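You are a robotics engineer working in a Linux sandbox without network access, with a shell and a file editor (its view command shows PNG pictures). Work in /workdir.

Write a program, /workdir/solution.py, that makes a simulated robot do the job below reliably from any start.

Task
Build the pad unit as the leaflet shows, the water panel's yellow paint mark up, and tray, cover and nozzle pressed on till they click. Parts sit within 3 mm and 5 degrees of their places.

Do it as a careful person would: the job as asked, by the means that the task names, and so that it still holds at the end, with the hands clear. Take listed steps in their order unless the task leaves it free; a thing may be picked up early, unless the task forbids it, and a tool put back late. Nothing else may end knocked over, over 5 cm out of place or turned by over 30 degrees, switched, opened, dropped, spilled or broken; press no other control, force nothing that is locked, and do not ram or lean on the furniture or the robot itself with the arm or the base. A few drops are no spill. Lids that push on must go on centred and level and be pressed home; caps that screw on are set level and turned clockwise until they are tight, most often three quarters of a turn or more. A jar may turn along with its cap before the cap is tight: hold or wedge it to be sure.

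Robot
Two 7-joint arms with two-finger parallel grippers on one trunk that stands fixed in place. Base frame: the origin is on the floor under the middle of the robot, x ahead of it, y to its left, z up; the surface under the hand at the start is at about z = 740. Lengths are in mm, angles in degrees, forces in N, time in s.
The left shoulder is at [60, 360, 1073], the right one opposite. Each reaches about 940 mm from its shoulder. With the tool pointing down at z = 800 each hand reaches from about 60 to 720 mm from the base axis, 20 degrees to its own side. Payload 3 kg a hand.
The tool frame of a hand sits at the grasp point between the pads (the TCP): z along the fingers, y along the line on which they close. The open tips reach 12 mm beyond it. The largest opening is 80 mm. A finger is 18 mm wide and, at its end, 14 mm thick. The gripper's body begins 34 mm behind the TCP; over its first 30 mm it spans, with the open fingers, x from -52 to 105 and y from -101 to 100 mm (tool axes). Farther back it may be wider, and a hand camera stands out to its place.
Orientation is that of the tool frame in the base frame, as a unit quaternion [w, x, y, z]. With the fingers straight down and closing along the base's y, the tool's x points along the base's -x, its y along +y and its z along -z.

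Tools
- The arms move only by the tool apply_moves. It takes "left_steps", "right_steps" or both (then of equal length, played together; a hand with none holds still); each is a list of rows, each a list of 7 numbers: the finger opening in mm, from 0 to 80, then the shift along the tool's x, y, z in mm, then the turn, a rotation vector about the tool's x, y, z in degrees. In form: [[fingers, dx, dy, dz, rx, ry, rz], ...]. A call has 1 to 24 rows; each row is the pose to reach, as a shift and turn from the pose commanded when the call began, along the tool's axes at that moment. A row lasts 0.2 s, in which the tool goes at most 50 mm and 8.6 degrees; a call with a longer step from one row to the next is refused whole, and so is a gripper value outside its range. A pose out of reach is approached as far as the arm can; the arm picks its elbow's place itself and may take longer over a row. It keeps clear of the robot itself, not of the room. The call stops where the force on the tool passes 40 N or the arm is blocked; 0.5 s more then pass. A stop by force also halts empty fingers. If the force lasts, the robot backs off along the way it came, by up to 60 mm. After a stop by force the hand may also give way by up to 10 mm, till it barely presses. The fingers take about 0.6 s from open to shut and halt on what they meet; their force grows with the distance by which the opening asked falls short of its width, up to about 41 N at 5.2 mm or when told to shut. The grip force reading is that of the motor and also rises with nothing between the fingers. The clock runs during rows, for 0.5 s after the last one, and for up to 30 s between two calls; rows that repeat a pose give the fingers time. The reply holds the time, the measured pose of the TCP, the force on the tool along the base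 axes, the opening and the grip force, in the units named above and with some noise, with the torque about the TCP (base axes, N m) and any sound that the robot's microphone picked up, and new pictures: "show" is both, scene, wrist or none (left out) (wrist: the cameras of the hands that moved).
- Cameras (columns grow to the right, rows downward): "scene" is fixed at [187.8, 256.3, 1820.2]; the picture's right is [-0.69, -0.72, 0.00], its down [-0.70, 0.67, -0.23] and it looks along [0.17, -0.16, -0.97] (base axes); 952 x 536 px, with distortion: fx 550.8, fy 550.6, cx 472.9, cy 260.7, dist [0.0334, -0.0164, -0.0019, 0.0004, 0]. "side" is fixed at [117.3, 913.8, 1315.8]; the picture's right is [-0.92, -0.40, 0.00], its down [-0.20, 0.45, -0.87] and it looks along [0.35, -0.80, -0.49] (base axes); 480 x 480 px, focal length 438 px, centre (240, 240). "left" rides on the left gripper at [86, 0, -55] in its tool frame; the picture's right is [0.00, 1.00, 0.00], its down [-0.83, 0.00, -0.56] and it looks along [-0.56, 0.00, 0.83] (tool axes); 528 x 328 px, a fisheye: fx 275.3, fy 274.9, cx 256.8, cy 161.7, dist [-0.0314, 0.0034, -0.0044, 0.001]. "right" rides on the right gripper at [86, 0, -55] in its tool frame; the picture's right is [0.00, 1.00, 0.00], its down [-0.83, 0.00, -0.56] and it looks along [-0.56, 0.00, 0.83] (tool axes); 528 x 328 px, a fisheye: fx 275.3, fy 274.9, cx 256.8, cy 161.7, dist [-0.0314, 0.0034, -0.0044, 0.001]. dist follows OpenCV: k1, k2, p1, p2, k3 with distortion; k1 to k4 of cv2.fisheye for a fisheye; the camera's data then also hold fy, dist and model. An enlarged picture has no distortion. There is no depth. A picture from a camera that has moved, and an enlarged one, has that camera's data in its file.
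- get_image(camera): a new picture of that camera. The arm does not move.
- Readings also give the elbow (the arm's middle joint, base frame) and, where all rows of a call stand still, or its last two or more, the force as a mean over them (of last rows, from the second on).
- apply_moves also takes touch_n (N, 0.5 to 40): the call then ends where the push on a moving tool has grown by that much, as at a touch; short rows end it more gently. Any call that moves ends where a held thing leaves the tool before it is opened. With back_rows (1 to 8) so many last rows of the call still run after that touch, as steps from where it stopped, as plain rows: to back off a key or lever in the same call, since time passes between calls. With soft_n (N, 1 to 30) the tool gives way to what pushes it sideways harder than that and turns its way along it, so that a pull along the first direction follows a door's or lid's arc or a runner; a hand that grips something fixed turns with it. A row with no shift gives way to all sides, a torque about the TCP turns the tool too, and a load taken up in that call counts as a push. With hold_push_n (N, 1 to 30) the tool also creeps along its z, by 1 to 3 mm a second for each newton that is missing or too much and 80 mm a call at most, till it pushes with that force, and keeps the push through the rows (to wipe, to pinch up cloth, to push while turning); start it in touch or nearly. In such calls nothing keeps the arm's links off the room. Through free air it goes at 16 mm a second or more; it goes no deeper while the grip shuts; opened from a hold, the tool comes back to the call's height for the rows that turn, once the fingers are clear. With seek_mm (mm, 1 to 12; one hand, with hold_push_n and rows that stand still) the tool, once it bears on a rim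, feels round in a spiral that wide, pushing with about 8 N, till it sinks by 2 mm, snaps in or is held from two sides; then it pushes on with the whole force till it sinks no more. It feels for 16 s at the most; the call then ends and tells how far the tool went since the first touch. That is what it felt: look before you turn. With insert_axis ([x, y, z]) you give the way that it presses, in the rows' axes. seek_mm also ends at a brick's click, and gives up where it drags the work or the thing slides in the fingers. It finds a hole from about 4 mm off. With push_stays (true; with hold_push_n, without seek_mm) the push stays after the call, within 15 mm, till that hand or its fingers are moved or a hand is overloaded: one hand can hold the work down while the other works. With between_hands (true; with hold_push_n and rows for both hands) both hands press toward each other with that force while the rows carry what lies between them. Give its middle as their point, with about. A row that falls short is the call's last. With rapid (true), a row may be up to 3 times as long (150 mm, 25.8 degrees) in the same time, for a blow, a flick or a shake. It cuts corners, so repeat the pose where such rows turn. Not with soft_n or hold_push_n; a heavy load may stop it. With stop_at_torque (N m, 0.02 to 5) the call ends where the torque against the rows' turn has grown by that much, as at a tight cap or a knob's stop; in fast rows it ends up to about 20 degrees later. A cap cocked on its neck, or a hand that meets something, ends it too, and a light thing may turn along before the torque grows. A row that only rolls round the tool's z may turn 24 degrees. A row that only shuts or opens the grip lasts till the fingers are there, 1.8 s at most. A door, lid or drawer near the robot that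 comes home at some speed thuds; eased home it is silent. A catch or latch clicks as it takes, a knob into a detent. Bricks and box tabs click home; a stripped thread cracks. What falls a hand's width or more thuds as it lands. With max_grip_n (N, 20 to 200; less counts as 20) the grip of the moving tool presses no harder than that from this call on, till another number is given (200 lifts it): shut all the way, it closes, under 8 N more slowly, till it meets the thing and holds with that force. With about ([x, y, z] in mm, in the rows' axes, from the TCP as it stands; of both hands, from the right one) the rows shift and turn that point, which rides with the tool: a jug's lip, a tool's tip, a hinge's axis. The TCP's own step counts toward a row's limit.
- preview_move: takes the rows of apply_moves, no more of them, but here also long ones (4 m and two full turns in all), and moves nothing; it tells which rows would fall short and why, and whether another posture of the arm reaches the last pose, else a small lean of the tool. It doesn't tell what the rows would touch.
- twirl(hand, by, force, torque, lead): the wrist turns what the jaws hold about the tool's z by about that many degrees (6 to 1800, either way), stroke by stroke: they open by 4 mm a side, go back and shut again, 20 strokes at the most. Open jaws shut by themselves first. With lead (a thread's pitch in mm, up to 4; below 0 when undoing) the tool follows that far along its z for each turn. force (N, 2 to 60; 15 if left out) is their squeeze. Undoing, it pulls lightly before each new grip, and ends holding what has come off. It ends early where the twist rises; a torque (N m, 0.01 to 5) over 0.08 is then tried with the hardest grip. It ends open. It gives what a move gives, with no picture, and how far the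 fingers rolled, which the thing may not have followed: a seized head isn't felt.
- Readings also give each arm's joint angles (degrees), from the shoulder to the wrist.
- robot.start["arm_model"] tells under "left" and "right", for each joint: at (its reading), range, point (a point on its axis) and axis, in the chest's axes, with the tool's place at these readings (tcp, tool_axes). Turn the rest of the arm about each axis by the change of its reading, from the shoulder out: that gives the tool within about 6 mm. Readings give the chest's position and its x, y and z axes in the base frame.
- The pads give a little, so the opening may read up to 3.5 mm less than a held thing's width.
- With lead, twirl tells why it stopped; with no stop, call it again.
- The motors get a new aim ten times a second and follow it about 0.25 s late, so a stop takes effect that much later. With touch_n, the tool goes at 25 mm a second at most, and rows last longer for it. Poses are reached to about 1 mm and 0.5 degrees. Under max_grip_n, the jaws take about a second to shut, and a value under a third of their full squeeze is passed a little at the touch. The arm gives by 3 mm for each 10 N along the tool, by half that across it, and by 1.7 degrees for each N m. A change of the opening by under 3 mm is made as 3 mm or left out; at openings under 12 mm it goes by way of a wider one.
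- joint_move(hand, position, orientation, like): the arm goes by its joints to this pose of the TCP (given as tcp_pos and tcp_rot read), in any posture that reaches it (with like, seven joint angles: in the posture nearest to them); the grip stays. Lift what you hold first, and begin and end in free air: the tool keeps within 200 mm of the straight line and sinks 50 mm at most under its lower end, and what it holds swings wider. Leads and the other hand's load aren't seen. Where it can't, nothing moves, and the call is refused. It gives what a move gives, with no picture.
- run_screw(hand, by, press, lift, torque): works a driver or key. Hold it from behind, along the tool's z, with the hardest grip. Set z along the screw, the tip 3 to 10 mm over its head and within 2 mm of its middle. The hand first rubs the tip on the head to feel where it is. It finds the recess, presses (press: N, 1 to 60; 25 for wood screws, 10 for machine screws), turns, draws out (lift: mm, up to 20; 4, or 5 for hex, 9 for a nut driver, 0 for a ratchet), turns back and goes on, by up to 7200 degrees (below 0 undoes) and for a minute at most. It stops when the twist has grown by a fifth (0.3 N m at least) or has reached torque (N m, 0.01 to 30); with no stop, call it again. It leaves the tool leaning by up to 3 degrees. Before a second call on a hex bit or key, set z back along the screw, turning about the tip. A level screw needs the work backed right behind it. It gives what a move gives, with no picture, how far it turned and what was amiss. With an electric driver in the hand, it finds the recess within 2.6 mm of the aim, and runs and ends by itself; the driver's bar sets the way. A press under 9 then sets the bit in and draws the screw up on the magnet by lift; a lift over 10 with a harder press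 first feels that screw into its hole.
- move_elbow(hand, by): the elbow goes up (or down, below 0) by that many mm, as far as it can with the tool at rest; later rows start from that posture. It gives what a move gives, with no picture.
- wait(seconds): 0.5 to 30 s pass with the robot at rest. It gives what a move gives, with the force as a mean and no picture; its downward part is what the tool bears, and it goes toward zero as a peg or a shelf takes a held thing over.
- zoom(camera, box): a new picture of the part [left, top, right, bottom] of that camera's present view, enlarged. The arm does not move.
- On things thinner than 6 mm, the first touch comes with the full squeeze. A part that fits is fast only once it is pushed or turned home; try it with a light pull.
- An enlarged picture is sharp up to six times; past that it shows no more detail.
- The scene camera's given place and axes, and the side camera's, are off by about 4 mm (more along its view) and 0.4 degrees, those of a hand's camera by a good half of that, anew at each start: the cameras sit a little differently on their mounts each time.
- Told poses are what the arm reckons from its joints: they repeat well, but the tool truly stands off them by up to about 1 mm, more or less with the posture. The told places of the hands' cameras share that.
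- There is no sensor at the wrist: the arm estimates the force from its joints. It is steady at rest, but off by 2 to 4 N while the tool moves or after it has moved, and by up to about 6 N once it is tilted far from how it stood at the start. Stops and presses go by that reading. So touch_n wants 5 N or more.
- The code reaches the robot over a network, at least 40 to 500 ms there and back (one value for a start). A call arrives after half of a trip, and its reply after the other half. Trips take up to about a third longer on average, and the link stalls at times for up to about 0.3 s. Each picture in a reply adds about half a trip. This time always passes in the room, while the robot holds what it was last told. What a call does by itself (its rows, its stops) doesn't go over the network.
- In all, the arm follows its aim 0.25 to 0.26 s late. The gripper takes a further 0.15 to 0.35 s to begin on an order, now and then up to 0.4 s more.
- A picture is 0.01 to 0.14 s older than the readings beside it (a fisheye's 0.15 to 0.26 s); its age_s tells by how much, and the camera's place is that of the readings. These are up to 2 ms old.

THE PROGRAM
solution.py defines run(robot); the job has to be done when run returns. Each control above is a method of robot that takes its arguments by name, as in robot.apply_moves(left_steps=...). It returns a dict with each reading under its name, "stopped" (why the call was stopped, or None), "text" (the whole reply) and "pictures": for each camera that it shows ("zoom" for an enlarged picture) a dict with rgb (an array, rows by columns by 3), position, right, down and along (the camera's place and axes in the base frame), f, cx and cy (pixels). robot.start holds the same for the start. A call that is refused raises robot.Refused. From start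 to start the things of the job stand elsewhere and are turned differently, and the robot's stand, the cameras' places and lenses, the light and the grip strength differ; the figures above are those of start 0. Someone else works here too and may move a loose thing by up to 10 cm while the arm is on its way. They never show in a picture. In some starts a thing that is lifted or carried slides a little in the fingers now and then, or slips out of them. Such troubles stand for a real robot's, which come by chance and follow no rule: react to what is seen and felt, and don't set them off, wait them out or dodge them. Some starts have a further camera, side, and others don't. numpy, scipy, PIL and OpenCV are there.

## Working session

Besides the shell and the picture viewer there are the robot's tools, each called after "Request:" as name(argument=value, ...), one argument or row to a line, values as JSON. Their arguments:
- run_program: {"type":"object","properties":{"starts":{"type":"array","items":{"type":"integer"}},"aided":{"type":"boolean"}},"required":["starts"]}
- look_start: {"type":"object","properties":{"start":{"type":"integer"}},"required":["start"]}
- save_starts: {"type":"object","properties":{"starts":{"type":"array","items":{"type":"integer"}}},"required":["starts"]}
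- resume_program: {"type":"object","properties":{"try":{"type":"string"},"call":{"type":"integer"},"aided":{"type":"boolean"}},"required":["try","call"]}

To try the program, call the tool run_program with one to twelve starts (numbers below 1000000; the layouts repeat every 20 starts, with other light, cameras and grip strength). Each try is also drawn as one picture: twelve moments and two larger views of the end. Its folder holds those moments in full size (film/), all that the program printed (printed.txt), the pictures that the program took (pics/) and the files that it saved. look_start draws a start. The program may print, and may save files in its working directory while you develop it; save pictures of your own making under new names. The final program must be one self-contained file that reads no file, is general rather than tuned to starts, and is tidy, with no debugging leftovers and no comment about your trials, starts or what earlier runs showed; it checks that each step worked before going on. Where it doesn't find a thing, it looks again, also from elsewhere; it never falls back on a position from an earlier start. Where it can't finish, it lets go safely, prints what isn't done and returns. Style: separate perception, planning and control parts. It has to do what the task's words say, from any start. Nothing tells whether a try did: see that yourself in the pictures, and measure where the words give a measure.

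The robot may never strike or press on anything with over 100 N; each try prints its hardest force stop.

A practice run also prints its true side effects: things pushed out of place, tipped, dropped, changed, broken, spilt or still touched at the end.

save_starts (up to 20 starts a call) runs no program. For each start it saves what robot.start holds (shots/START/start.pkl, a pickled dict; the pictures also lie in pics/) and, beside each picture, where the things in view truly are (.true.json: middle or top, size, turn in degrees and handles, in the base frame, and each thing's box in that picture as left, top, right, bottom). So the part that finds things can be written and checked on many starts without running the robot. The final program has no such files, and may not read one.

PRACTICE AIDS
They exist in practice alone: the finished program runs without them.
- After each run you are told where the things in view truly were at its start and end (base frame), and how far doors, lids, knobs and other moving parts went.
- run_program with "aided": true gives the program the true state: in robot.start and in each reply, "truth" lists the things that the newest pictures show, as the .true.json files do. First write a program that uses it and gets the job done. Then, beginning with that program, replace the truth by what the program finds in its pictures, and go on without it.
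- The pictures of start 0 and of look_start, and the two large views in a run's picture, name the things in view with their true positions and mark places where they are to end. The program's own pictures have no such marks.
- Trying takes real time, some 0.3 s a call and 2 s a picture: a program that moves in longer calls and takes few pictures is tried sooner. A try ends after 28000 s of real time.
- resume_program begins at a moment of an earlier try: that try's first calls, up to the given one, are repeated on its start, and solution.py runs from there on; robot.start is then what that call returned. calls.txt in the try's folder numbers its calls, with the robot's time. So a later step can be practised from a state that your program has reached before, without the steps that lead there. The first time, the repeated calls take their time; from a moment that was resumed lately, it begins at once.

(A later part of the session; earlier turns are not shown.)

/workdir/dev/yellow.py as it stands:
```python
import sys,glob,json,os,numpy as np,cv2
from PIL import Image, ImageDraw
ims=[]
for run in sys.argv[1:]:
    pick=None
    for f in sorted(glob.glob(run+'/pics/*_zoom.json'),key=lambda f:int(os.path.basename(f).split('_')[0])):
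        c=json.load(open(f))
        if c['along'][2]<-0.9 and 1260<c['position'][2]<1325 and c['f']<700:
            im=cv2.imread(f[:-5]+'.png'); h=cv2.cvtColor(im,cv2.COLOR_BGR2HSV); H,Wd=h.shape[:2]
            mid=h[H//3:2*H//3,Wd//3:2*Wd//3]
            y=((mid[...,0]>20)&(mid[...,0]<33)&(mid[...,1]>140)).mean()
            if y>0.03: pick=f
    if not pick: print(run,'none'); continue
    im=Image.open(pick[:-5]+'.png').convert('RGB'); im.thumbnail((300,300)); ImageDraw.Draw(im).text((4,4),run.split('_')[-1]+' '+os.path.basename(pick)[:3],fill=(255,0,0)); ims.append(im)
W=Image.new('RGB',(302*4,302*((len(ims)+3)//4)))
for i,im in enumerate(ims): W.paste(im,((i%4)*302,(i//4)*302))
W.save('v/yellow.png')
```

Request:
run_program(
  starts=[181,182,183,184,185,186,187,188,189,190,191,192],
)

```text
start 181: the program ran to its end; ended at 645 s after 516 calls; force stops 0; side effects: none; picture: runs/056_start181/film.png
truly, at the start (base frame, mm): drain strainer middle [398.0, -201.0, 764.0], turned -165.0 degrees; short pad frame middle [529.0, 357.0, 780.0], turned -90.0 degrees; small water panel middle [530.0, -280.0, 878.0], turned -35.0 degrees; black water tray middle [474.0, -12.0, 777.0], turned -97.0 degrees; splash cover middle [555.0, 357.0, 765.0], turned 0.0 degrees; feed nozzle middle [471.0, -180.0, 762.0], turned -66.0 degrees; pad kit board middle [530.0, 80.0, 761.0], turned -90.0 degrees; drain base middle [590.0, 35.0, 804.0], turned -90.0 degrees; blue work t-shirt middle [758.0, -458.0, 788.0], its own corners (two of the hem, then the upper outer ends) [[749.0, -365.0, 749.0], [777.0, -469.0, 746.0], [628.0, -378.0, 756.0], [817.0, -389.0, 745.0]], the middle of its top edge [725.0, -567.0, 749.0], 12% lying open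; white laundry tote middle [735.0, -466.0, 777.0], turned -180.0 degrees; pad leaflet middle [868.0, 298.0, 873.0], turned -85.0 degrees
truly, at the end (base frame, mm): drain strainer middle [589.0, 36.0, 770.0], turned -153.0 degrees; short pad frame middle [590.0, 34.0, 933.0], turned -90.0 degrees; small water panel middle [589.0, 34.0, 938.0], turned -90.0 degrees; black water tray middle [590.0, 34.0, 1065.0], turned -90.0 degrees; splash cover middle [590.0, 34.0, 1096.0], turned -90.0 degrees; feed nozzle middle [590.0, 34.0, 1117.0], turned 90.0 degrees
Trouble: the panel did not sit well.
Trouble: the nozzle is no longer where it was.
The pad unit is built.

start 182: the program ran to its end; ended at 833 s after 620 calls; force stops 0; side effects: none; picture: runs/056_start182/film.png
truly, at the start (base frame, mm): drain strainer middle [486.0, -315.0, 764.0], turned 78.0 degrees; short pad frame middle [579.0, 207.0, 780.0], turned -90.0 degrees; small water panel middle [580.0, -430.0, 878.0], turned -37.0 degrees; black water tray middle [448.0, -145.0, 777.0], turned -85.0 degrees; splash cover middle [605.0, 207.0, 765.0], turned 0.0 degrees; feed nozzle middle [565.0, -12.0, 762.0], turned 179.0 degrees; drain base middle [640.0, -115.0, 804.0], turned -90.0 degrees; pad kit board middle [580.0, -70.0, 761.0], turned -90.0 degrees; pad leaflet middle [916.0, 31.0, 873.0], turned -81.0 degrees
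truly, at the end (base frame, mm): drain strainer middle [640.0, -116.0, 770.0], turned 135.0 degrees; short pad frame middle [639.0, -116.0, 933.0], turned -90.0 degrees; small water panel middle [639.0, -116.0, 938.0], turned -90.0 degrees; black water tray middle [639.0, -116.0, 1065.0], turned -90.0 degrees; splash cover middle [639.0, -116.0, 1096.0], turned -90.0 degrees; feed nozzle middle [639.0, -116.0, 1117.0], turned 150.0 degrees
Trouble: the panel did not sit well.
Trouble: the nozzle slipped out of the fingers.
Trouble: the nozzle slipped out of the fingers.
The pad unit is built.

start 183: the program ran to its end; ended at 618 s after 438 calls; force stops 0; side effects: none; picture: runs/056_start183/film.png
truly, at the start (base frame, mm): drain strainer middle [491.0, -212.0, 764.0], turned -103.0 degrees; short pad frame middle [529.0, 357.0, 780.0], turned -90.0 degrees; small water panel middle [530.0, -280.0, 878.0], turned -32.0 degrees; black water tray middle [430.0, 35.0, 777.0], turned -90.0 degrees; splash cover middle [555.0, 357.0, 765.0], turned 0.0 degrees; feed nozzle middle [513.0, -92.0, 762.0], turned -69.0 degrees; drain base middle [590.0, 35.0, 804.0], turned -90.0 degrees; pad kit board middle [530.0, 80.0, 761.0], turned -90.0 degrees; blue work t-shirt middle [758.0, -458.0, 788.0], its own corners (two of the hem, then the upper outer ends) [[749.0, -365.0, 749.0], [777.0, -469.0, 746.0], [628.0, -378.0, 756.0], [817.0, -389.0, 745.0]], the middle of its top edge [725.0, -567.0, 749.0], 12% lying open; white laundry tote middle [735.0, -466.0, 777.0], turned -180.0 degrees
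truly, at the end (base frame, mm): drain strainer middle [590.0, 35.0, 770.0], turned -158.0 degrees; short pad frame middle [590.0, 35.0, 933.0], turned -90.0 degrees; small water panel middle [590.0, 36.0, 938.0], turned -90.0 degrees; black water tray middle [590.0, 35.0, 1065.0], turned -90.0 degrees; splash cover middle [590.0, 35.0, 1096.0], turned -90.0 degrees; feed nozzle middle [590.0, 35.0, 1117.0], turned 90.0 degrees
The pad unit is built.

start 184: the program ran to its end; ended at 602 s after 479 calls; force stops 0; side effects: none; picture: runs/056_start184/film.png
truly, at the start (base frame, mm): drain strainer middle [528.0, -350.0, 764.0], turned 52.0 degrees; short pad frame middle [480.0, 207.0, 780.0], turned -90.0 degrees; small water panel middle [480.0, -430.0, 878.0], turned -28.0 degrees; black water tray middle [378.0, -150.0, 777.0], turned 97.0 degrees; splash cover middle [505.0, 207.0, 765.0], turned 0.0 degrees; feed nozzle middle [466.0, -132.0, 762.0], turned 87.0 degrees; drain base middle [540.0, -115.0, 804.0], turned -90.0 degrees; pad kit board middle [480.0, -70.0, 761.0], turned -90.0 degrees; pad leaflet middle [837.0, 97.0, 873.0], turned -86.0 degrees
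truly, at the end (base frame, mm): drain strainer middle [541.0, -115.0, 770.0], turned 77.0 degrees; short pad frame middle [541.0, -114.0, 933.0], turned -90.0 degrees; small water panel middle [542.0, -115.0, 938.0], turned -90.0 degrees; black water tray middle [541.0, -114.0, 1065.0], turned -90.0 degrees; splash cover middle [541.0, -114.0, 1096.0], turned -90.0 degrees; feed nozzle middle [541.0, -114.0, 1117.0], turned 89.0 degrees
The pad unit is built.

start 185: the program ran to its end; ended at 530 s after 464 calls; force stops 0; side effects: none; picture: runs/056_start185/film.png
truly, at the start (base frame, mm): drain strainer middle [414.0, -208.0, 764.0], turned 7.0 degrees; short pad frame middle [479.0, 307.0, 780.0], turned -90.0 degrees; small water panel middle [480.0, -330.0, 878.0], turned -64.0 degrees; black water tray middle [349.0, -38.0, 777.0], turned 102.0 degrees; splash cover middle [505.0, 307.0, 765.0], turned 0.0 degrees; feed nozzle middle [369.0, -264.0, 762.0], turned -73.0 degrees; pad leaflet middle [832.0, 147.0, 873.0], turned -99.0 degrees; drain base middle [540.0, -15.0, 804.0], turned -90.0 degrees; pad kit board middle [480.0, 30.0, 761.0], turned -90.0 degrees; blue work t-shirt middle [708.0, -508.0, 788.0], its own corners (two of the hem, then the upper outer ends) [[699.0, -415.0, 749.0], [727.0, -518.0, 746.0], [578.0, -427.0, 756.0], [767.0, -439.0, 745.0]], the middle of its top edge [676.0, -617.0, 749.0], 12% lying open; white laundry tote middle [685.0, -516.0, 777.0], turned -180.0 degrees
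truly, at the end (base frame, mm): drain strainer middle [540.0, -14.0, 770.0], turned 58.0 degrees; short pad frame middle [540.0, -14.0, 933.0], turned -90.0 degrees; small water panel middle [539.0, -15.0, 938.0], turned -90.0 degrees; black water tray middle [540.0, -14.0, 1065.0], turned -90.0 degrees; splash cover middle [540.0, -14.0, 1096.0], turned -90.0 degrees; feed nozzle middle [540.0, -13.0, 1117.0], turned 90.0 degrees
The pad unit is built.

start 186: the program ran to its end; ended at 1044 s after 726 calls; force stops 0; side effects: none; picture: runs/056_start186/film.png
truly, at the start (base frame, mm): drain strainer middle [298.0, -209.0, 764.0], turned -23.0 degrees; short pad frame middle [429.0, 357.0, 780.0], turned -90.0 degrees; small water panel middle [430.0, -280.0, 878.0], turned -40.0 degrees; black water tray middle [330.0, 35.0, 777.0], turned -90.0 degrees; splash cover middle [455.0, 357.0, 765.0], turned 0.0 degrees; feed nozzle middle [393.0, -139.0, 762.0], turned 38.0 degrees; drain base middle [490.0, 35.0, 804.0], turned -90.0 degrees; pad leaflet middle [725.0, 214.0, 873.0], turned -93.0 degrees; pad kit board middle [430.0, 80.0, 761.0], turned -90.0 degrees; blue work t-shirt middle [658.0, -458.0, 788.0], its own corners (two of the hem, then the upper outer ends) [[649.0, -365.0, 749.0], [677.0, -468.0, 746.0], [528.0, -377.0, 756.0], [717.0, -389.0, 745.0]], the middle of its top edge [626.0, -567.0, 749.0], 12% lying open; white laundry tote middle [635.0, -466.0, 777.0], turned -180.0 degrees
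truly, at the end (base frame, mm): drain strainer middle [491.0, 35.0, 770.0], turned -16.0 degrees; short pad frame middle [490.0, 34.0, 933.0], turned -90.0 degrees; small water panel middle [491.0, 35.0, 938.0], turned 90.0 degrees; black water tray middle [490.0, 34.0, 1065.0], turned -90.0 degrees; splash cover middle [495.0, 264.0, 772.0], turned -34.0 degrees; feed nozzle middle [393.0, -139.0, 762.0], turned 38.0 degrees
Trouble: the cover slipped out of the fingers.
Trouble: the cover was not found.
Trouble: the cover was not found.
Trouble: the cover was not found.
Trouble: the cover was not found.
Trouble: the cover was not found.
Trouble: the cover was not found.
Trouble: the cover was not found.
Trouble: the cover was not found.
Trouble: the cover was not found.
Not mounted: cover, nozzle

start 187: the program ran to its end; ended at 594 s after 467 calls; force stops 0; side effects: none; picture: runs/056_start187/film.png
truly, at the start (base frame, mm): drain strainer middle [464.0, -275.0, 764.0], turned -105.0 degrees; short pad frame middle [529.0, 257.0, 780.0], turned -90.0 degrees; small water panel middle [530.0, -380.0, 878.0], turned -31.0 degrees; black water tray middle [430.0, -65.0, 777.0], turned -90.0 degrees; splash cover middle [555.0, 257.0, 765.0], turned 0.0 degrees; feed nozzle middle [560.0, -312.0, 762.0], turned -16.0 degrees; drain base middle [590.0, -65.0, 804.0], turned -90.0 degrees; pad kit board middle [530.0, -20.0, 761.0], turned -90.0 degrees; pad leaflet middle [848.0, 132.0, 873.0], turned -99.0 degrees; red plug middle [624.0, 438.0, 747.0], turned -90.0 degrees; red plug middle [624.0, 462.0, 747.0], turned -90.0 degrees
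truly, at the end (base frame, mm): drain strainer middle [590.0, -64.0, 770.0], turned -76.0 degrees; short pad frame middle [591.0, -65.0, 933.0], turned -90.0 degrees; small water panel middle [592.0, -65.0, 938.0], turned -90.0 degrees; black water tray middle [591.0, -65.0, 1065.0], turned -90.0 degrees; splash cover middle [591.0, -65.0, 1096.0], turned -90.0 degrees; feed nozzle middle [591.0, -65.0, 1117.0], turned 90.0 degrees
The pad unit is built.

start 188: the program ran to its end; ended at 892 s after 537 calls; force stops 0; side effects: none; picture: runs/056_start188/film.png
truly, at the start (base frame, mm): drain strainer middle [564.0, -323.0, 764.0], turned 104.0 degrees; short pad frame middle [529.0, 257.0, 780.0], turned -90.0 degrees; small water panel middle [530.0, -380.0, 878.0], turned -34.0 degrees; black water tray middle [430.0, -65.0, 777.0], turned -90.0 degrees; splash cover middle [555.0, 257.0, 765.0], turned 0.0 degrees; feed nozzle middle [473.0, -232.0, 762.0], turned 66.0 degrees; pad kit board middle [530.0, -20.0, 761.0], turned -90.0 degrees; drain base middle [590.0, -65.0, 804.0], turned -90.0 degrees
truly, at the end (base frame, mm): drain strainer middle [589.0, -65.0, 770.0], turned 105.0 degrees; short pad frame middle [590.0, -64.0, 933.0], turned -90.0 degrees; small water panel middle [590.0, -65.0, 938.0], turned -90.0 degrees; black water tray middle [590.0, -64.0, 1065.0], turned -90.0 degrees; splash cover middle [590.0, -64.0, 1096.0], turned -90.0 degrees; feed nozzle middle [590.0, -63.0, 1117.0], turned 90.0 degrees
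Trouble: the strainer is no longer where it was.
Trouble: the panel did not sit well.
The pad unit is built.

start 189: the program ran to its end; ended at 928 s after 542 calls; force stops 0; side effects: none; picture: runs/056_start189/film.png
truly, at the start (base frame, mm): drain strainer middle [468.0, -330.0, 764.0], turned -101.0 degrees; short pad frame middle [429.0, 207.0, 780.0], turned -90.0 degrees; small water panel middle [430.0, -430.0, 878.0], turned -29.0 degrees; black water tray middle [370.0, -82.0, 777.0], turned 95.0 degrees; splash cover middle [455.0, 207.0, 765.0], turned 0.0 degrees; feed nozzle middle [316.0, -275.0, 762.0], turned 12.0 degrees; pad leaflet middle [800.0, 21.0, 873.0], turned -101.0 degrees; drain base middle [490.0, -115.0, 804.0], turned -90.0 degrees; pad kit board middle [430.0, -70.0, 761.0], turned -90.0 degrees; blue work t-shirt middle [658.0, -608.0, 788.0], its own corners (two of the hem, then the upper outer ends) [[649.0, -515.0, 749.0], [677.0, -618.0, 746.0], [528.0, -527.0, 756.0], [717.0, -539.0, 745.0]], the middle of its top edge [626.0, -717.0, 749.0], 12% lying open
truly, at the end (base frame, mm): drain strainer middle [490.0, -115.0, 770.0], turned -53.0 degrees; short pad frame middle [491.0, -114.0, 933.0], turned -90.0 degrees; small water panel middle [491.0, -114.0, 938.0], turned -90.0 degrees; black water tray middle [491.0, -114.0, 1065.0], turned -90.0 degrees; splash cover middle [491.0, -114.0, 1096.0], turned -90.0 degrees; feed nozzle middle [491.0, -114.0, 1117.0], turned 90.0 degrees
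Trouble: no free way for the left hand.
The pad unit is built.

start 190: the program ran to its end; ended at 581 s after 452 calls; force stops 0; side effects: none; picture: runs/056_start190/film.png
truly, at the start (base frame, mm): drain strainer middle [514.0, -214.0, 764.0], turned 37.0 degrees; short pad frame middle [579.0, 307.0, 780.0], turned -90.0 degrees; small water panel middle [580.0, -330.0, 878.0], turned -32.0 degrees; black water tray middle [480.0, -15.0, 777.0], turned -90.0 degrees; splash cover middle [605.0, 307.0, 765.0], turned 0.0 degrees; feed nozzle middle [600.0, -259.0, 762.0], turned -70.0 degrees; pad kit board middle [580.0, 30.0, 761.0], turned -90.0 degrees; drain base middle [640.0, -15.0, 804.0], turned -90.0 degrees; red plug middle [674.0, 488.0, 747.0], turned -90.0 degrees; red plug middle [674.0, 512.0, 747.0], turned -90.0 degrees; pad leaflet middle [944.0, 179.0, 873.0], turned -74.0 degrees; yellow plug middle [674.0, 535.0, 747.0], turned -90.0 degrees; yellow plug middle [674.0, 559.0, 747.0], turned -90.0 degrees; blue work t-shirt middle [808.0, -508.0, 788.0], its own corners (two of the hem, then the upper outer ends) [[799.0, -415.0, 749.0], [827.0, -519.0, 746.0], [678.0, -428.0, 756.0], [867.0, -439.0, 745.0]], the middle of its top edge [775.0, -617.0, 749.0], 12% lying open
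truly, at the end (base frame, mm): drain strainer middle [640.0, -15.0, 770.0], turned 62.0 degrees; short pad frame middle [639.0, -15.0, 933.0], turned -90.0 degrees; small water panel middle [640.0, -15.0, 938.0], turned -90.0 degrees; black water tray middle [639.0, -15.0, 1065.0], turned -90.0 degrees; splash cover middle [639.0, -15.0, 1096.0], turned -90.0 degrees; feed nozzle middle [639.0, -15.0, 1117.0], turned 90.0 degrees
The pad unit is built.

start 191: the program ran to its end; ended at 716 s after 581 calls; force stops 0; side effects: none; picture: runs/056_start191/film.png
truly, at the start (base frame, mm): drain strainer middle [349.0, -269.0, 764.0], turned 159.0 degrees; short pad frame middle [429.0, 307.0, 780.0], turned -90.0 degrees; small water panel middle [430.0, -330.0, 878.0], turned -41.0 degrees; black water tray middle [330.0, -15.0, 777.0], turned -90.0 degrees; splash cover middle [455.0, 307.0, 765.0], turned 0.0 degrees; feed nozzle middle [374.0, -217.0, 762.0], turned 16.0 degrees; pad leaflet middle [781.0, 225.0, 873.0], turned -93.0 degrees; blue work t-shirt middle [658.0, -508.0, 788.0], its own corners (two of the hem, then the upper outer ends) [[649.0, -415.0, 749.0], [677.0, -518.0, 746.0], [528.0, -427.0, 756.0], [717.0, -439.0, 745.0]], the middle of its top edge [626.0, -617.0, 749.0], 12% lying open; drain base middle [490.0, -15.0, 804.0], turned -90.0 degrees; white laundry tote middle [635.0, -516.0, 777.0], turned -180.0 degrees; pad kit board middle [430.0, 30.0, 761.0], turned -90.0 degrees
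truly, at the end (base frame, mm): drain strainer middle [490.0, -15.0, 770.0], turned -137.0 degrees; short pad frame middle [489.0, -13.0, 933.0], turned -90.0 degrees; small water panel middle [490.0, -13.0, 938.0], turned 90.0 degrees; black water tray middle [489.0, -13.0, 1065.0], turned -90.0 degrees; splash cover middle [489.0, -13.0, 1096.0], turned -90.0 degrees; feed nozzle middle [489.0, -13.0, 1117.0], turned 89.0 degrees
Trouble: the panel did not sit well.
The pad unit is built.

start 192: the program ran to its end; ended at 652 s after 498 calls; force stops 0; side effects: none; picture: runs/056_start192/film.png
truly, at the start (base frame, mm): drain strainer middle [308.0, -264.0, 764.0], turned 61.0 degrees; short pad frame middle [429.0, 257.0, 780.0], turned -90.0 degrees; small water panel middle [430.0, -380.0, 878.0], turned -33.0 degrees; black water tray middle [330.0, -65.0, 777.0], turned -90.0 degrees; splash cover middle [455.0, 257.0, 765.0], turned 0.0 degrees; feed nozzle middle [462.0, -297.0, 762.0], turned 7.0 degrees; drain base middle [490.0, -65.0, 804.0], turned -90.0 degrees; pad kit board middle [430.0, -20.0, 761.0], turned -90.0 degrees; blue work t-shirt middle [658.0, -558.0, 788.0], its own corners (two of the hem, then the upper outer ends) [[649.0, -465.0, 749.0], [677.0, -568.0, 746.0], [528.0, -477.0, 756.0], [717.0, -489.0, 745.0]], the middle of its top edge [626.0, -667.0, 749.0], 12% lying open; white laundry tote middle [635.0, -566.0, 777.0], turned -180.0 degrees
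truly, at the end (base frame, mm): drain strainer middle [491.0, -66.0, 770.0], turned 105.0 degrees; short pad frame middle [491.0, -65.0, 933.0], turned -90.0 degrees; small water panel middle [490.0, -65.0, 938.0], turned -90.0 degrees; black water tray middle [491.0, -65.0, 1065.0], turned -90.0 degrees; splash cover middle [491.0, -65.0, 1096.0], turned -90.0 degrees; feed nozzle middle [491.0, -65.0, 1117.0], turned 90.0 degrees
Trouble: the panel did not sit well.
The pad unit is built.
```

View /workdir/runs/056_start186/film.png

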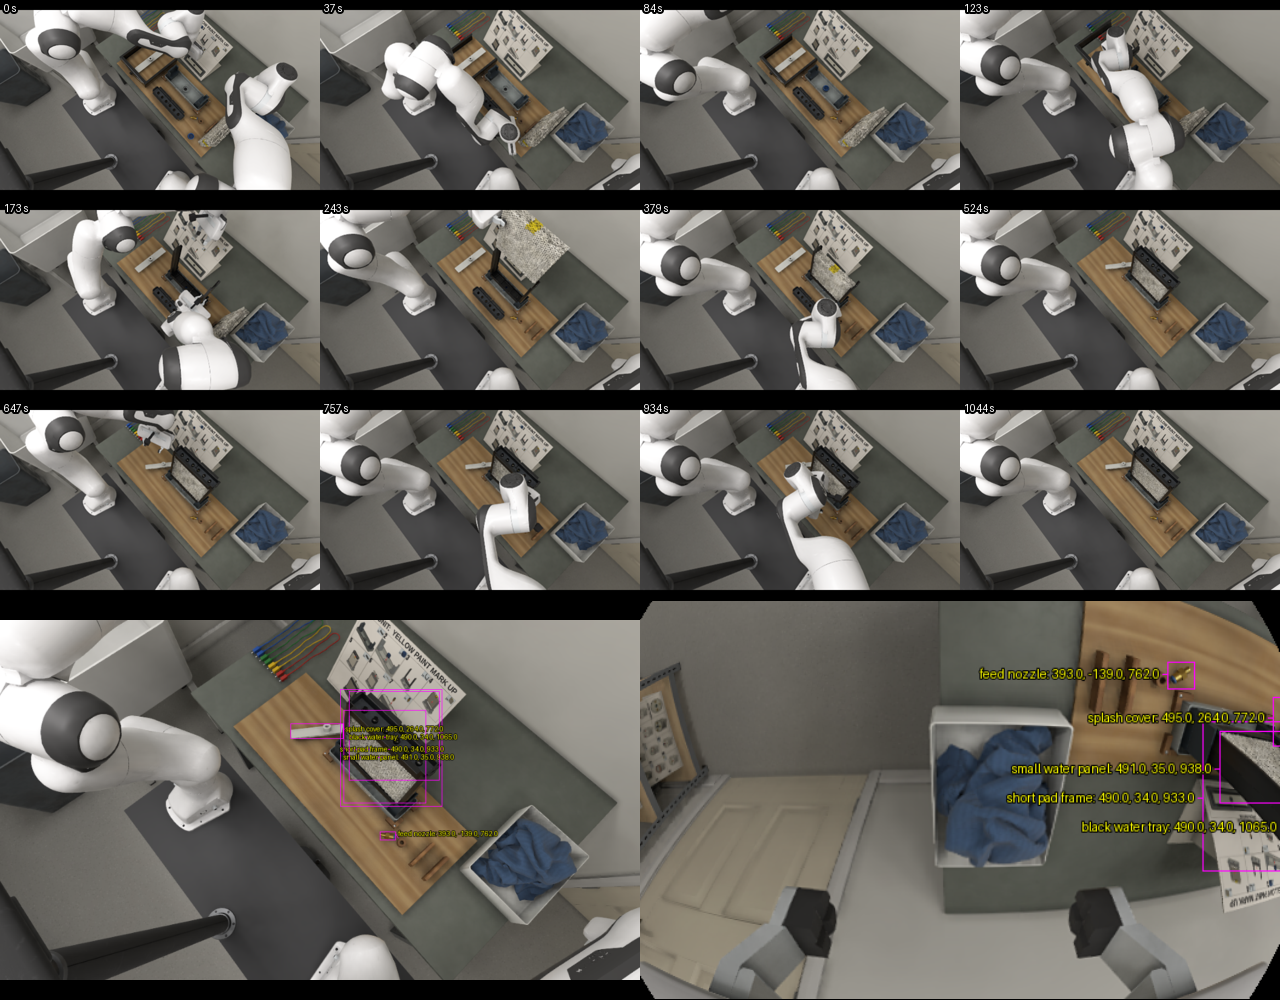

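```bash
cd /workdir && cp solution.py /tmp/solution_final_056.py && export OMP_NUM_THREADS=1 && python dev/yellow.py runs/056_start* ; ls runs/056_start186 runs/056_start186/pics | head -30; ls runs/056_start186/pics | wc -l; ls runs/056_start186/pics | tail -30
```

```text
runs/056_start186:
calls.txt
film
film.png
pics
printed.txt
solution.py

runs/056_start186/pics:
000_left.json
000_left.png
000_right.json
000_right.png
000_scene.json
000_scene.png
000_side.json
000_side.png
009_zoom.json
009_zoom.png
010_zoom.json
010_zoom.png
011_zoom.json
011_zoom.png
012_zoom.json
012_zoom.png
013_zoom.json
013_zoom.png
014_zoom.json
014_zoom.png
016_zoom.json
578
744_zoom.json
744_zoom.png
745_zoom.json
745_zoom.png
746_zoom.json
746_zoom.png
751_zoom.json
751_zoom.png
752_zoom.json
752_zoom.png
757_zoom.json
757_zoom.png
758_zoom.json
758_zoom.png
759_zoom.json
759_zoom.png
764_zoom.json
764_zoom.png
769_zoom.json
769_zoom.png
770_zoom.json
770_zoom.png
776_zoom.json
776_zoom.png
777_zoom.json
777_zoom.png
782_zoom.json
782_zoom.png
783_zoom.json
783_zoom.png
```

```bash
cd /workdir && cat dev/lastpics.py; grep -n "" runs/056_start186/calls.txt | sed -n '400,470p' | cut -c1-150
```

```text
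import sys,glob,os
from PIL import Image, ImageDraw
run,a,b=sys.argv[1],int(sys.argv[2]),int(sys.argv[3]); S=int(sys.argv[4]) if len(sys.argv)>4 else 240; C=int(sys.argv[5]) if len(sys.argv)>5 else 7
calls=[l.split() for l in open(f'runs/{run}/calls.txt') if l.split()[-1]=='zoom']
fs=sorted(glob.glob(f'runs/{run}/pics/*_zoom.png'),key=lambda f:int(os.path.basename(f).split('_')[0]))
items=list(zip(calls[-len(fs):],fs))[a:b or None]
W=Image.new('RGB',(S*C,S*((len(items)+C-1)//C)))
for i,(c,f) in enumerate(items):
    im=Image.open(f).convert('RGB'); im.thumbnail((S-2,S-2)); ImageDraw.Draw(im).text((4,4),f'c{c[0]} {c[1]}s',fill=(255,0,0)); W.paste(im,((i%C)*S,(i//C)*S))
W.save('v/m.png')
400:400 579.0 s wait
401:401 579.3 s zoom
402:402 580.1 s zoom
403:403 582.8 s joint_move
404:404 584.9 s joint_move
405:405 587.0 s joint_move
406:406 588.2 s wait
407:407 588.5 s zoom
408:408 589.2 s zoom
409:409 589.6 s zoom
410:410 592.0 s joint_move
411:411 594.0 s joint_move
412:412 595.9 s joint_move
413:413 597.1 s wait
414:414 597.3 s zoom
415:415 600.6 s joint_move
416:416 602.4 s joint_move
417:417 604.6 s joint_move
418:418 605.9 s wait
419:419 606.1 s zoom
420:420 607.0 s zoom
421:421 608.8 s joint_move
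422:422 610.3 s joint_move
423:423 611.6 s joint_move
424:424 613.2 s joint_move
425:425 614.4 s wait
426:426 614.6 s zoom
427:427 615.5 s zoom
428:428 617.5 s joint_move
429:429 618.8 s joint_move
430:430 620.1 s wait
431:431 620.3 s zoom
432:432 621.2 s zoom
433:433 623.4 s joint_move
434:434 625.5 s joint_move
435:435 626.8 s wait
436:436 627.0 s zoom
437:437 627.5 s zoom
438:438 628.4 s zoom
439:439 630.8 s joint_move
440:440 632.7 s joint_move
441:441 634.8 s joint_move
442:442 636.1 s wait
443:443 636.3 s zoom
444:444 637.1 s zoom
445:445 639.7 s joint_move
446:446 642.5 s joint_move
447:447 644.7 s joint_move
448:448 646.0 s wait
449:449 646.2 s zoom
450:450 647.0 s zoom
451:451 649.1 s joint_move
452:452 651.9 s joint_move
453:453 653.8 s joint_move
454:454 655.0 s wait
455:455 655.3 s zoom
456:456 658.6 s joint_move
457:457 660.4 s joint_move
458:458 662.7 s joint_move
459:459 664.1 s wait
460:460 664.4 s zoom
461:461 665.2 s zoom
462:462 667.1 s joint_move
463:463 668.7 s joint_move
464:464 670.1 s joint_move
465:465 672.4 s joint_move
466:466 673.7 s wait
467:467 673.9 s zoom
468:468 674.8 s zoom
469:469 676.9 s joint_move
470:470 678.9 s joint_move
```

View /workdir/v/yellow.png

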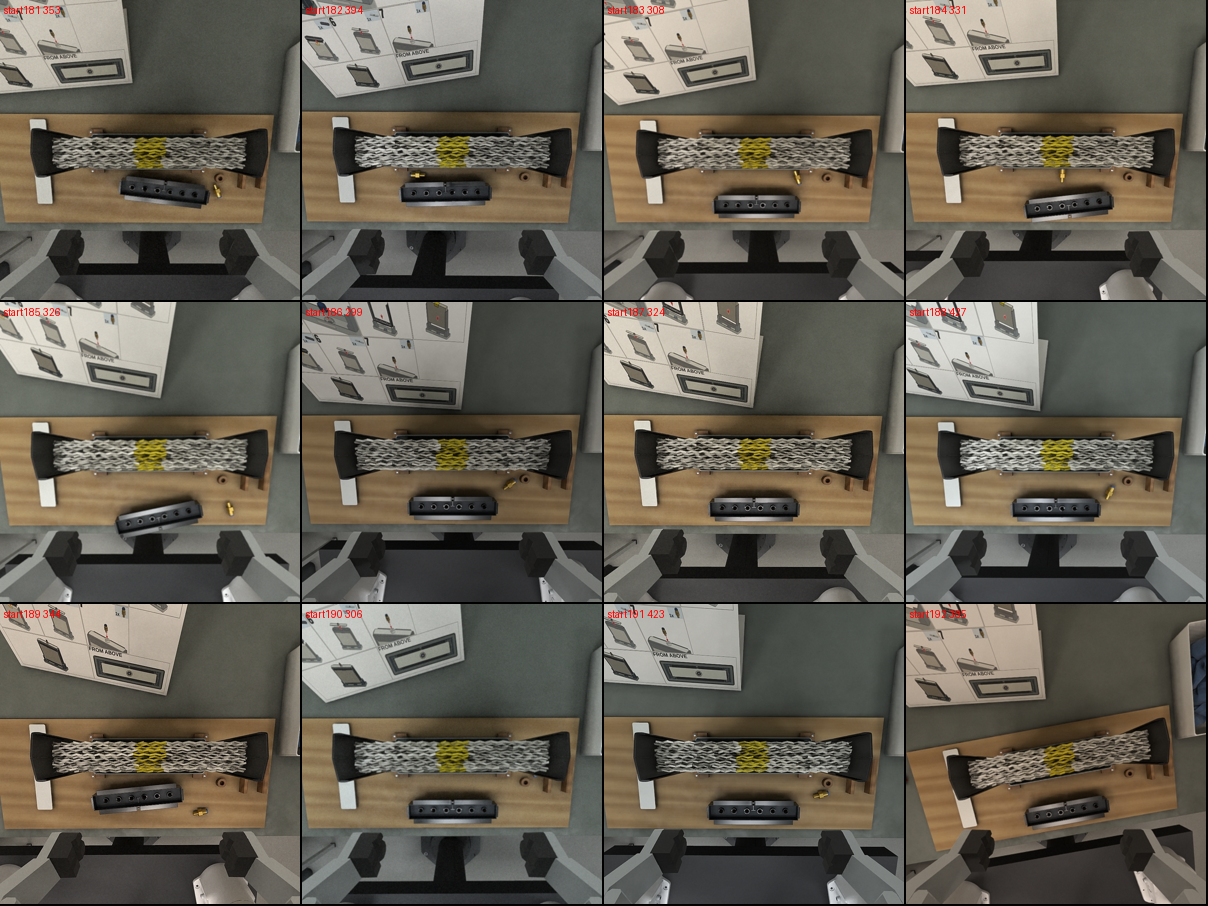

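```bash
cd /workdir && grep -n "" runs/056_start186/calls.txt | sed -n '335,400p' | cut -d: -f2 | tr '\n' ';'; python - <<'E'
calls=[l.split() for l in open('runs/056_start186/calls.txt') if l.split()[-1]=='zoom']
print(len(calls)); print([ (i,c[0]) for i,c in enumerate(calls) if 340<int(c[0])<440])
E
```

```text
335 479.5 s apply_moves;336 482.6 s apply_moves;337 483.9 s wait;338 484.1 s zoom;339 485.9 s apply_moves;340 488.1 s apply_moves;341 489.6 s apply_moves;342 492.1 s apply_moves;343 493.4 s wait;344 493.6 s zoom;345 496.0 s joint_move;346 497.7 s joint_move;347 499.6 s apply_moves;348 502.2 s apply_moves;349 504.3 s joint_move;350 506.3 s apply_moves;351 507.5 s wait;352 507.8 s zoom;353 508.3 s zoom;354 509.2 s zoom;355 512.3 s joint_move;356 514.2 s joint_move;357 515.6 s joint_move;358 517.0 s wait;359 517.4 s zoom;360 518.2 s zoom;361 521.6 s joint_move;362 524.3 s joint_move;363 527.2 s joint_move;364 528.4 s wait;365 528.6 s zoom;366 529.5 s zoom;367 529.9 s zoom;368 532.3 s joint_move;369 534.5 s joint_move;370 536.3 s joint_move;371 537.5 s wait;372 537.7 s zoom;373 540.3 s joint_move;374 542.9 s joint_move;375 545.2 s joint_move;376 546.4 s wait;377 546.6 s zoom;378 547.5 s zoom;379 550.2 s joint_move;380 551.7 s joint_move;381 553.0 s joint_move;382 555.3 s joint_move;383 556.5 s wait;384 556.7 s zoom;385 557.5 s zoom;386 560.4 s joint_move;387 561.9 s joint_move;388 563.1 s wait;389 563.3 s zoom;390 564.2 s zoom;391 566.6 s joint_move;392 568.6 s joint_move;393 569.9 s wait;394 570.1 s zoom;395 570.6 s zoom;396 571.4 s zoom;397 574.5 s joint_move;398 576.4 s joint_move;399 577.8 s joint_move;400 579.0 s wait;285
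[(151, '344'), (152, '352'), (153, '353'), (154, '354'), (155, '359'), (156, '360'), (157, '365'), (158, '366'), (159, '367'), (160, '372'), (161, '377'), (162, '378'), (163, '384'), (164, '385'), (165, '389'), (166, '390'), (167, '394'), (168, '395'), (169, '396'), (170, '401'), (171, '402'), (172, '407'), (173, '408'), (174, '409'), (175, '414'), (176, '419'), (177, '420'), (178, '426'), (179, '427'), (180, '431'), (181, '432'), (182, '436'), (183, '437'), (184, '438')]
```

```bash
cd /workdir && cat src/46_eyes.py
```

```text
# ==================================================================================================
# Perception: looking
# ==================================================================================================

SCENE_ERROR = spread((4, 4, 12), 0.4)
SCENE_DRIFT = spread((1.5, 1.5, 4), 0.08)          # stands for its lens's errors, from one region to the next
MOUNT_ERROR = spread((2.5, 2.5, 6), 0.22)
REST_ERROR = spread(0.3, 0.15)
ARM_BULK = 15.0                                    # by which an arm may hide more than its model does
BY_SIZE = (FRAME, PANEL, COVER, TRAY, STRAINER, NOZZLE)


class Eyes:
    """Takes pictures and brings the world into line with them."""

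    def __init__(self, link, world, hands):
        self.link, self.world, self.hands = link, world, hands
        self.lenses = link.readings["pictures"]
        self.sureness = {}       # that a part's ends have been told apart rightly
        self.mirages = []        # parts and places at which the scene camera alone is not believed

    def start_afresh(self):
        """Forgets the parts and what has been learnt of the cameras, and calibrates those of the hands."""
        for part in self.world.parts:
            self.world.forget(part)
        scene = self.lenses["scene"]
        self.world.place("scene", pose(scene["position"]) @ axes(scene["along"], np.array(scene["down"])), SCENE_ERROR)
        for hand in self.hands:
            self.world.place(hand.name, CAMERA_MOUNT, MOUNT_ERROR, hand.tool)
            self.calibrate(hand)

    def screens(self, camera):
        """What of the robot may be in a camera's way."""
        bodies = (gripper_solids(hand.width).at(hand.pose) if hand.name == camera else hand.solids(ARM_BULK)
                  for hand in self.hands)
        return sum(bodies, Solids()).grown(2)

    def size(self, camera):
        return np.array(self.lenses[camera]["rgb"].shape[1::-1], float)

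    def pixels(self, camera, points):
        """Roughly where points lie in a camera's own picture, and the pixels to a millimetre there."""
        lens, local = self.lenses[camera], apply(inv(self.world[camera]), points)
        angle = np.arctan2(np.linalg.norm(local[:, :2], axis=1), local[:, 2])[:, None]
        radius = np.tan(angle.clip(0, 1.3)) if camera == "scene" else angle
        return (unit(local[:, :2]) * radius * lens["f"] + [lens["cx"], lens["cy"]],
                lens["f"] / np.linalg.norm(local, axis=1, keepdims=True))

    def frame(self, camera, points, margin):
        """The corners of the part of a camera's picture that holds these points."""
        pixels, scale = self.pixels(camera, points)
        low = (pixels - margin * scale - 5).min(0).clip(0, self.size(camera) - 40)
        return np.array([low, (pixels + margin * scale + 5).max(0).clip(low + 40, self.size(camera))])

    def in_sight(self, camera, part):
        """The points of a part's outline that a camera should show."""
        points = visible_pieces(self.world, part, self.world[camera][:3, 3], self.screens(camera))[0][:, 0]
        pixels = self.pixels(camera, points)[0]
        return points[((pixels > 0) & (pixels < self.size(camera))).all(1)]

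    def picture(self, camera, frame):
        if not self.link.at_rest:
            self.link.call("wait", seconds=0.5)
        reply = self.link.call("zoom", camera=camera, box=np.ravel(frame).tolist())
        return Picture(reply["pictures"]["zoom"], camera, self.screens(camera))

    def track(self, pictures, parts):
        """Brings parts up to date that have not moved. Tells how well each shows; 0 if it does not."""
        result = explain(self.world, pictures, parts)
        dev_fit(self, 'track', self.world, pictures, parts, result)  #D
        self.world.take_over(result.world)
        return result.support

    def follow(self, pictures, part, others, motion, frame, least=LEAST_SUPPORT):
        """Brings a part up to date that may have moved. Tells how well it shows; 0 if it does not."""
        result = follow(self.world, pictures, part, others, motion, frame, least)
        dev_fit(self, 'follow', self.world, pictures, [part, *others], result, motion, frame)  #D
        if result:
            self.world.take_over(result.world)
        return result.support[part] if result else 0.0

    def calibrate(self, hand):
        """Finds how a hand's camera sits on its mount, from the finger pads in its picture. If they show
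        poorly, that is left to later pictures."""
        pads = Part("pads", Solids(), pads_outline(hand.width))
        picture = self.picture(hand.name, self.frame(hand.name, pads.outline.body.at(hand.pose).corners, 10))
        picture.screens = Solids()
        self.world.place(pads, pose(), spread(0.1, 0), hand.tool)
        result = fit(self.world, [picture], [pads])
        dev_fit(self, 'track', self.world, [picture], [pads], result)  #D
        if result.support[pads] >= GOOD_SUPPORT:
            self.world.take_over(result.world)
        self.world.forget(pads)

    def identify(self, camera, part, candidates, least=FAIR_SUPPORT):
        """Looks closely at guessed poses of a part, and keeps the one that its edges bear out."""
        trials = []
        for guess in candidates:
            corners = part.solids.at(guess).corners
            mm, degrees = 6 + np.ptp(corners[:, 2]) / 30, 1 + 400 / np.linalg.norm(np.ptp(corners[:, :2], axis=0))
            picture = self.picture(camera, self.frame(camera, corners, 2 * mm))
            for T in variants(part, guess):
                trial = self.world.copy()
                trial.suppose(part, T, flat(mm, degrees) + REST_ERROR)
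                result = fit(trial, [picture], [part])
                dev_fit(self, 'identify', trial, [picture], [part], result)  #D
                place = result.world[part]
                support = (result.support[part] - result.world.off_board(place[:3, 3]) / 250
                           - max(0, LEAST_VIEW - share_in_view(result.world, picture, part)))
                if camera == "scene" and self.is_mirage(part, place):
                    support = 0.0
                log('   in view %.2f support %.2f' % (share_in_view(result.world, picture, part), support))  #D
                token = np.nan_to_num(distinction(result.world, picture, part, place))
                trials.append((token, support, result.world, picture))
                log('   distinction %.3f' % trials[-1][0]) if part.outline.token else None  #D
            if max(support for _, support, *_ in trials) >= max(SURE_SUPPORT, least):
                break
        trials = [trial for trial in trials if trial[1] >= least]
        if trials:
            _, most, best, _ = max(trials, key=lambda one: one[1])
            rivals = [one for one in trials if one[1] > most - 0.15 and abs(one[2][part] - best[part])[2, 2] < 0.3]
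            _, _, trial, picture = max(rivals, key=lambda one: one[:2])
            self.world.take_over(trial)
            self.sureness[part] = 0.0
            self.tell_ends(picture, part)
        return bool(trials)

    def tell_ends(self, picture, part):
        """Turns a lying part end for end if, by all pictures so far, its token is at the other end."""
        if part.outline.reversible and part.lies_as_usual(self.world[part]):
            own, other = either_way(part, self.world[part])
            lead = distinction(self.world, picture, part, own) - distinction(self.world, picture, part, other)
            self.sureness[part] = self.sureness.get(part, 0.0) + np.nan_to_num(lead)
            log('   ends', part.name, '%.3f %.3f' % (lead, self.sureness[part]))  #D
            if self.sureness[part] < 0:
                self.sureness[part] *= -1
                self.world.suppose(part, other, flat(1, 1) + REST_ERROR)

    def disbelieve(self, part):
        """Forgets where a part lies, since it may have been mistaken for something else."""
        self.mirages.append((part, self.world[part]))
        self.world.forget(part)

    def is_mirage(self, part, place):
        return any(other is part and apart(place, T)[0] < 20 for other, T in self.mirages)

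    def locate(self, camera, part):
        """Finds a lying part where it was, or nearly so. Tells whether it is there, as far as can be seen."""
        solids = part.solids.at(self.world[part])
        picture = self.picture(camera, self.frame(camera, solids.corners, 10))
        least = FAIR_SUPPORT if np.ptp(solids.corners, axis=0).max() < 100 else LEAST_SUPPORT
        support = self.follow([picture], part, [], flat(1.5, 1), solids.middle, least)
        in_view = share_in_view(self.world, picture, part)
        if not support:
            return camera == "scene" and in_view < LEAST_VIEW
        if part is NOZZLE and support < SURE_SUPPORT:
            self.identify(camera, part, [self.world[part]])
        if part is TRAY and support < SURE_SUPPORT and camera != "scene" and in_view > WHOLE_VIEW:
            self.identify(camera, part, other_rests(self.world, part), max(support + 0.1, GOOD_SUPPORT))
        self.tell_ends(picture, part)
        return True

    def overview(self, camera):
        frame = [(0, 0), self.size(camera)]
        if BASE in self.world:
            frame = self.frame(camera, box(*BOARD_SIZE, (0, 100)).at(self.world.board).corners, 60)
        return Overview(self.world, self.picture(camera, frame))

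    def find_base(self, camera):
        """Finds the board by its colour, and the base on it. Tells whether they are there."""
        boards = guesses(self.overview(camera), BOARD, pose(), Solids(), 2)
        return self.identify(camera, BASE, [nearest_turn(BOARD, board, pose()) @ BASE_ON_BOARD for board in boards])

    def survey(self, camera, parts):
        """Looks for these loose parts, where they were or anywhere else. Returns those not found."""
        missing = [part for part in BY_SIZE if part in parts and not (part in self.world and self.locate(camera, part))]
        overview = self.overview(camera) if missing else None
        for part in missing.copy():
            others = (other.outline.body.at(self.world[other]) for other in self.world.parts if other not in missing)
            known = sum(others, Solids()).grown(3)
            anywhere = (T for rest in part.rests for T in guesses(overview, part, rest, known, 3))
            in_rack = part is PANEL and self.identify(camera, part, [self.world.rack], GOOD_SUPPORT)
            if in_rack or self.identify(camera, part, anywhere):
                missing.remove(part)
        return missing

    def register(self):
        """Finds with the hands' cameras where the board that the scene camera shows stands to the arms.

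        Tells whether they bear out the base's place."""
        self.world.loosen(["scene", BASE], spread((12, 12, 0), (0, 0, 0.5)), self.world[BASE])
        whole = box(*BOARD_SIZE, (0, 260)).at(self.world.board)
        pictures = self.close_ups([hand.name for hand in self.hands], self.world.parts, [whole], 40)
        return self.track(pictures, self.world.parts)[BASE] > 0

    def look_behind_board(self):
        """Finds where nothing stands on the bench behind the board."""
        picture = self.picture("scene", self.frame("scene", sum(PLOTS, Solids()).at(self.world.board).corners, 0))
        self.world.taken_plots = [plot for plot in PLOTS if not is_bare(self.world, picture, plot)]
        log('plots taken', [plot.corners[0, 1] for plot in self.world.taken_plots])  #D

    def close_ups(self, cameras, parts, regions, margin):
        """Pictures of what each camera can see of the parts in the first region, and in the others
        where that shows them much larger."""
        pictures = []
        for camera in cameras:
            points, frames = np.concatenate([self.in_sight(camera, part) for part in parts]), []
            for region in regions:
                inside = points[region.distances(points).min(0) < 0]
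                if len(inside) > 5:
                    frame = self.frame(camera, inside, margin)
                    if not frames or np.ptp(frames[0], axis=0).max() > 1.7 * max(np.ptp(frame, axis=0).max(), 88):
                        frames.append(frame)
            pictures += [self.picture(camera, frame) for frame in frames]
        return pictures

    def inspect(self, cameras, part, motion, frame):
        """Finds a part again that may have moved so about this frame; at the unit, together with what is to bear it.

        Tells how well the part shows; 0 if it does not."""
        in_unit = self.world.over_seat(part)
        T, bearers = self.world[part], bearers_of(part) if in_unit else []
        regions = [part.solids.grown(55 if in_unit else 5).at(T)]
        if in_unit and part.foot[1]:
            mouth = shift(z=part.depth) @ self.world.seat(part)
            regions += [box(50, 30, 35).at(mouth @ shift(0, end * part.foot[1], part.foot[2])) for end in (-1, 1)]
        pictures = self.close_ups(cameras, [part, *bearers], regions, 8)
        for bearer in bearers:
            self.world.unsettle(bearer)
        if "scene" in cameras:
            self.world.loosen(["scene"], SCENE_DRIFT, self.world["scene"])
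        return self.follow(pictures, part, bearers, motion, frame)

    def gauge_panel(self, camera):
        """Measures from straight above where the panel stands in the frame. Tells whether both ends showed."""
        seat, bearers = self.world.seat(PANEL), bearers_of(PANEL)
        regions = [box(30, span, (123, 150)).at(seat) for span in ((-100, -138), (100, 138), 138)]
        pictures = [self.picture(camera, self.frame(camera, region.corners, 12)) for region in regions]
        for bearer in bearers:
            self.world.unsettle(bearer)
        self.track(pictures, bearers)
        near, far = (panel_end(self.world, picture, end) for picture, end in zip(pictures, (-1, 1)))
        log('gauge', near, far)  #D
        if abs(far[1] - near[1] - 247) > 4 or abs(far[0] - near[0]) > 6:
            return False
        found = self.world.seat(PANEL) @ shift(*(near + far) / 2) @ axes(Z, np.r_[far - near, 0])
        self.world.suppose(PANEL, found, flat(0.5, 0.3) + REST_ERROR)
        log('gauged', dev_truth(self.world, PANEL), dev_truth(self.world, FRAME))  #D
        return True

    def gauge_roll(self, camera):
        """Measures how far the nozzle, which is held by its round barrel, has rolled in the fingers."""
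        picture = self.picture(camera, self.frame(camera, NOZZLE.solids.at(self.world[NOZZLE]).corners, 5))
        roll = nut_roll(self.world, picture)
        log('roll', roll, dev_truth(self.world, NOZZLE))  #D
        self.world.move(NOZZLE, turn(Z, roll))
        return roll

    def judge_of_views(self, holder, helper, sink):
        """A function that tells how much doubt a view from the helper would leave about the held part's
        feet, once the holder has gone down by `sink` mm."""
        part, trial, down = holder.load, self.world.copy(), shift(z=-sink)
        parts, screens = [part, *bearers_of(part)], holder.solids(ARM_BULK).grown(2).at(down)
        trial.local[trial.carrier[holder.tool]] = down @ holder.told
        trial.loosen([part], holder.grasp.slip, trial[holder.tool])
        trial.loosen([SUPPORT[part]], flat(1, 0.3), trial[SUPPORT[part]])
        trial = foresee(trial, trial[holder.name], gripper_solids(holder.width).grown(2).at(trial[holder.tool]), parts)
        fingers = gripper_solids(helper.width).grown(2).at(inv(CAMERA_MOUNT))
        feet = apply(trial[part], part.feet)

        def judge(view):
            doubt = foresee(trial, view, screens + fingers.at(view), parts).doubt(part, SUPPORT[part], feet)
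            return np.linalg.norm(doubt * [1, 1, 0.5])
        return judge
```

```bash
cd /workdir && python dev/lastpics.py 056_start186 149 173 300 5
```

```text
(no output)
```

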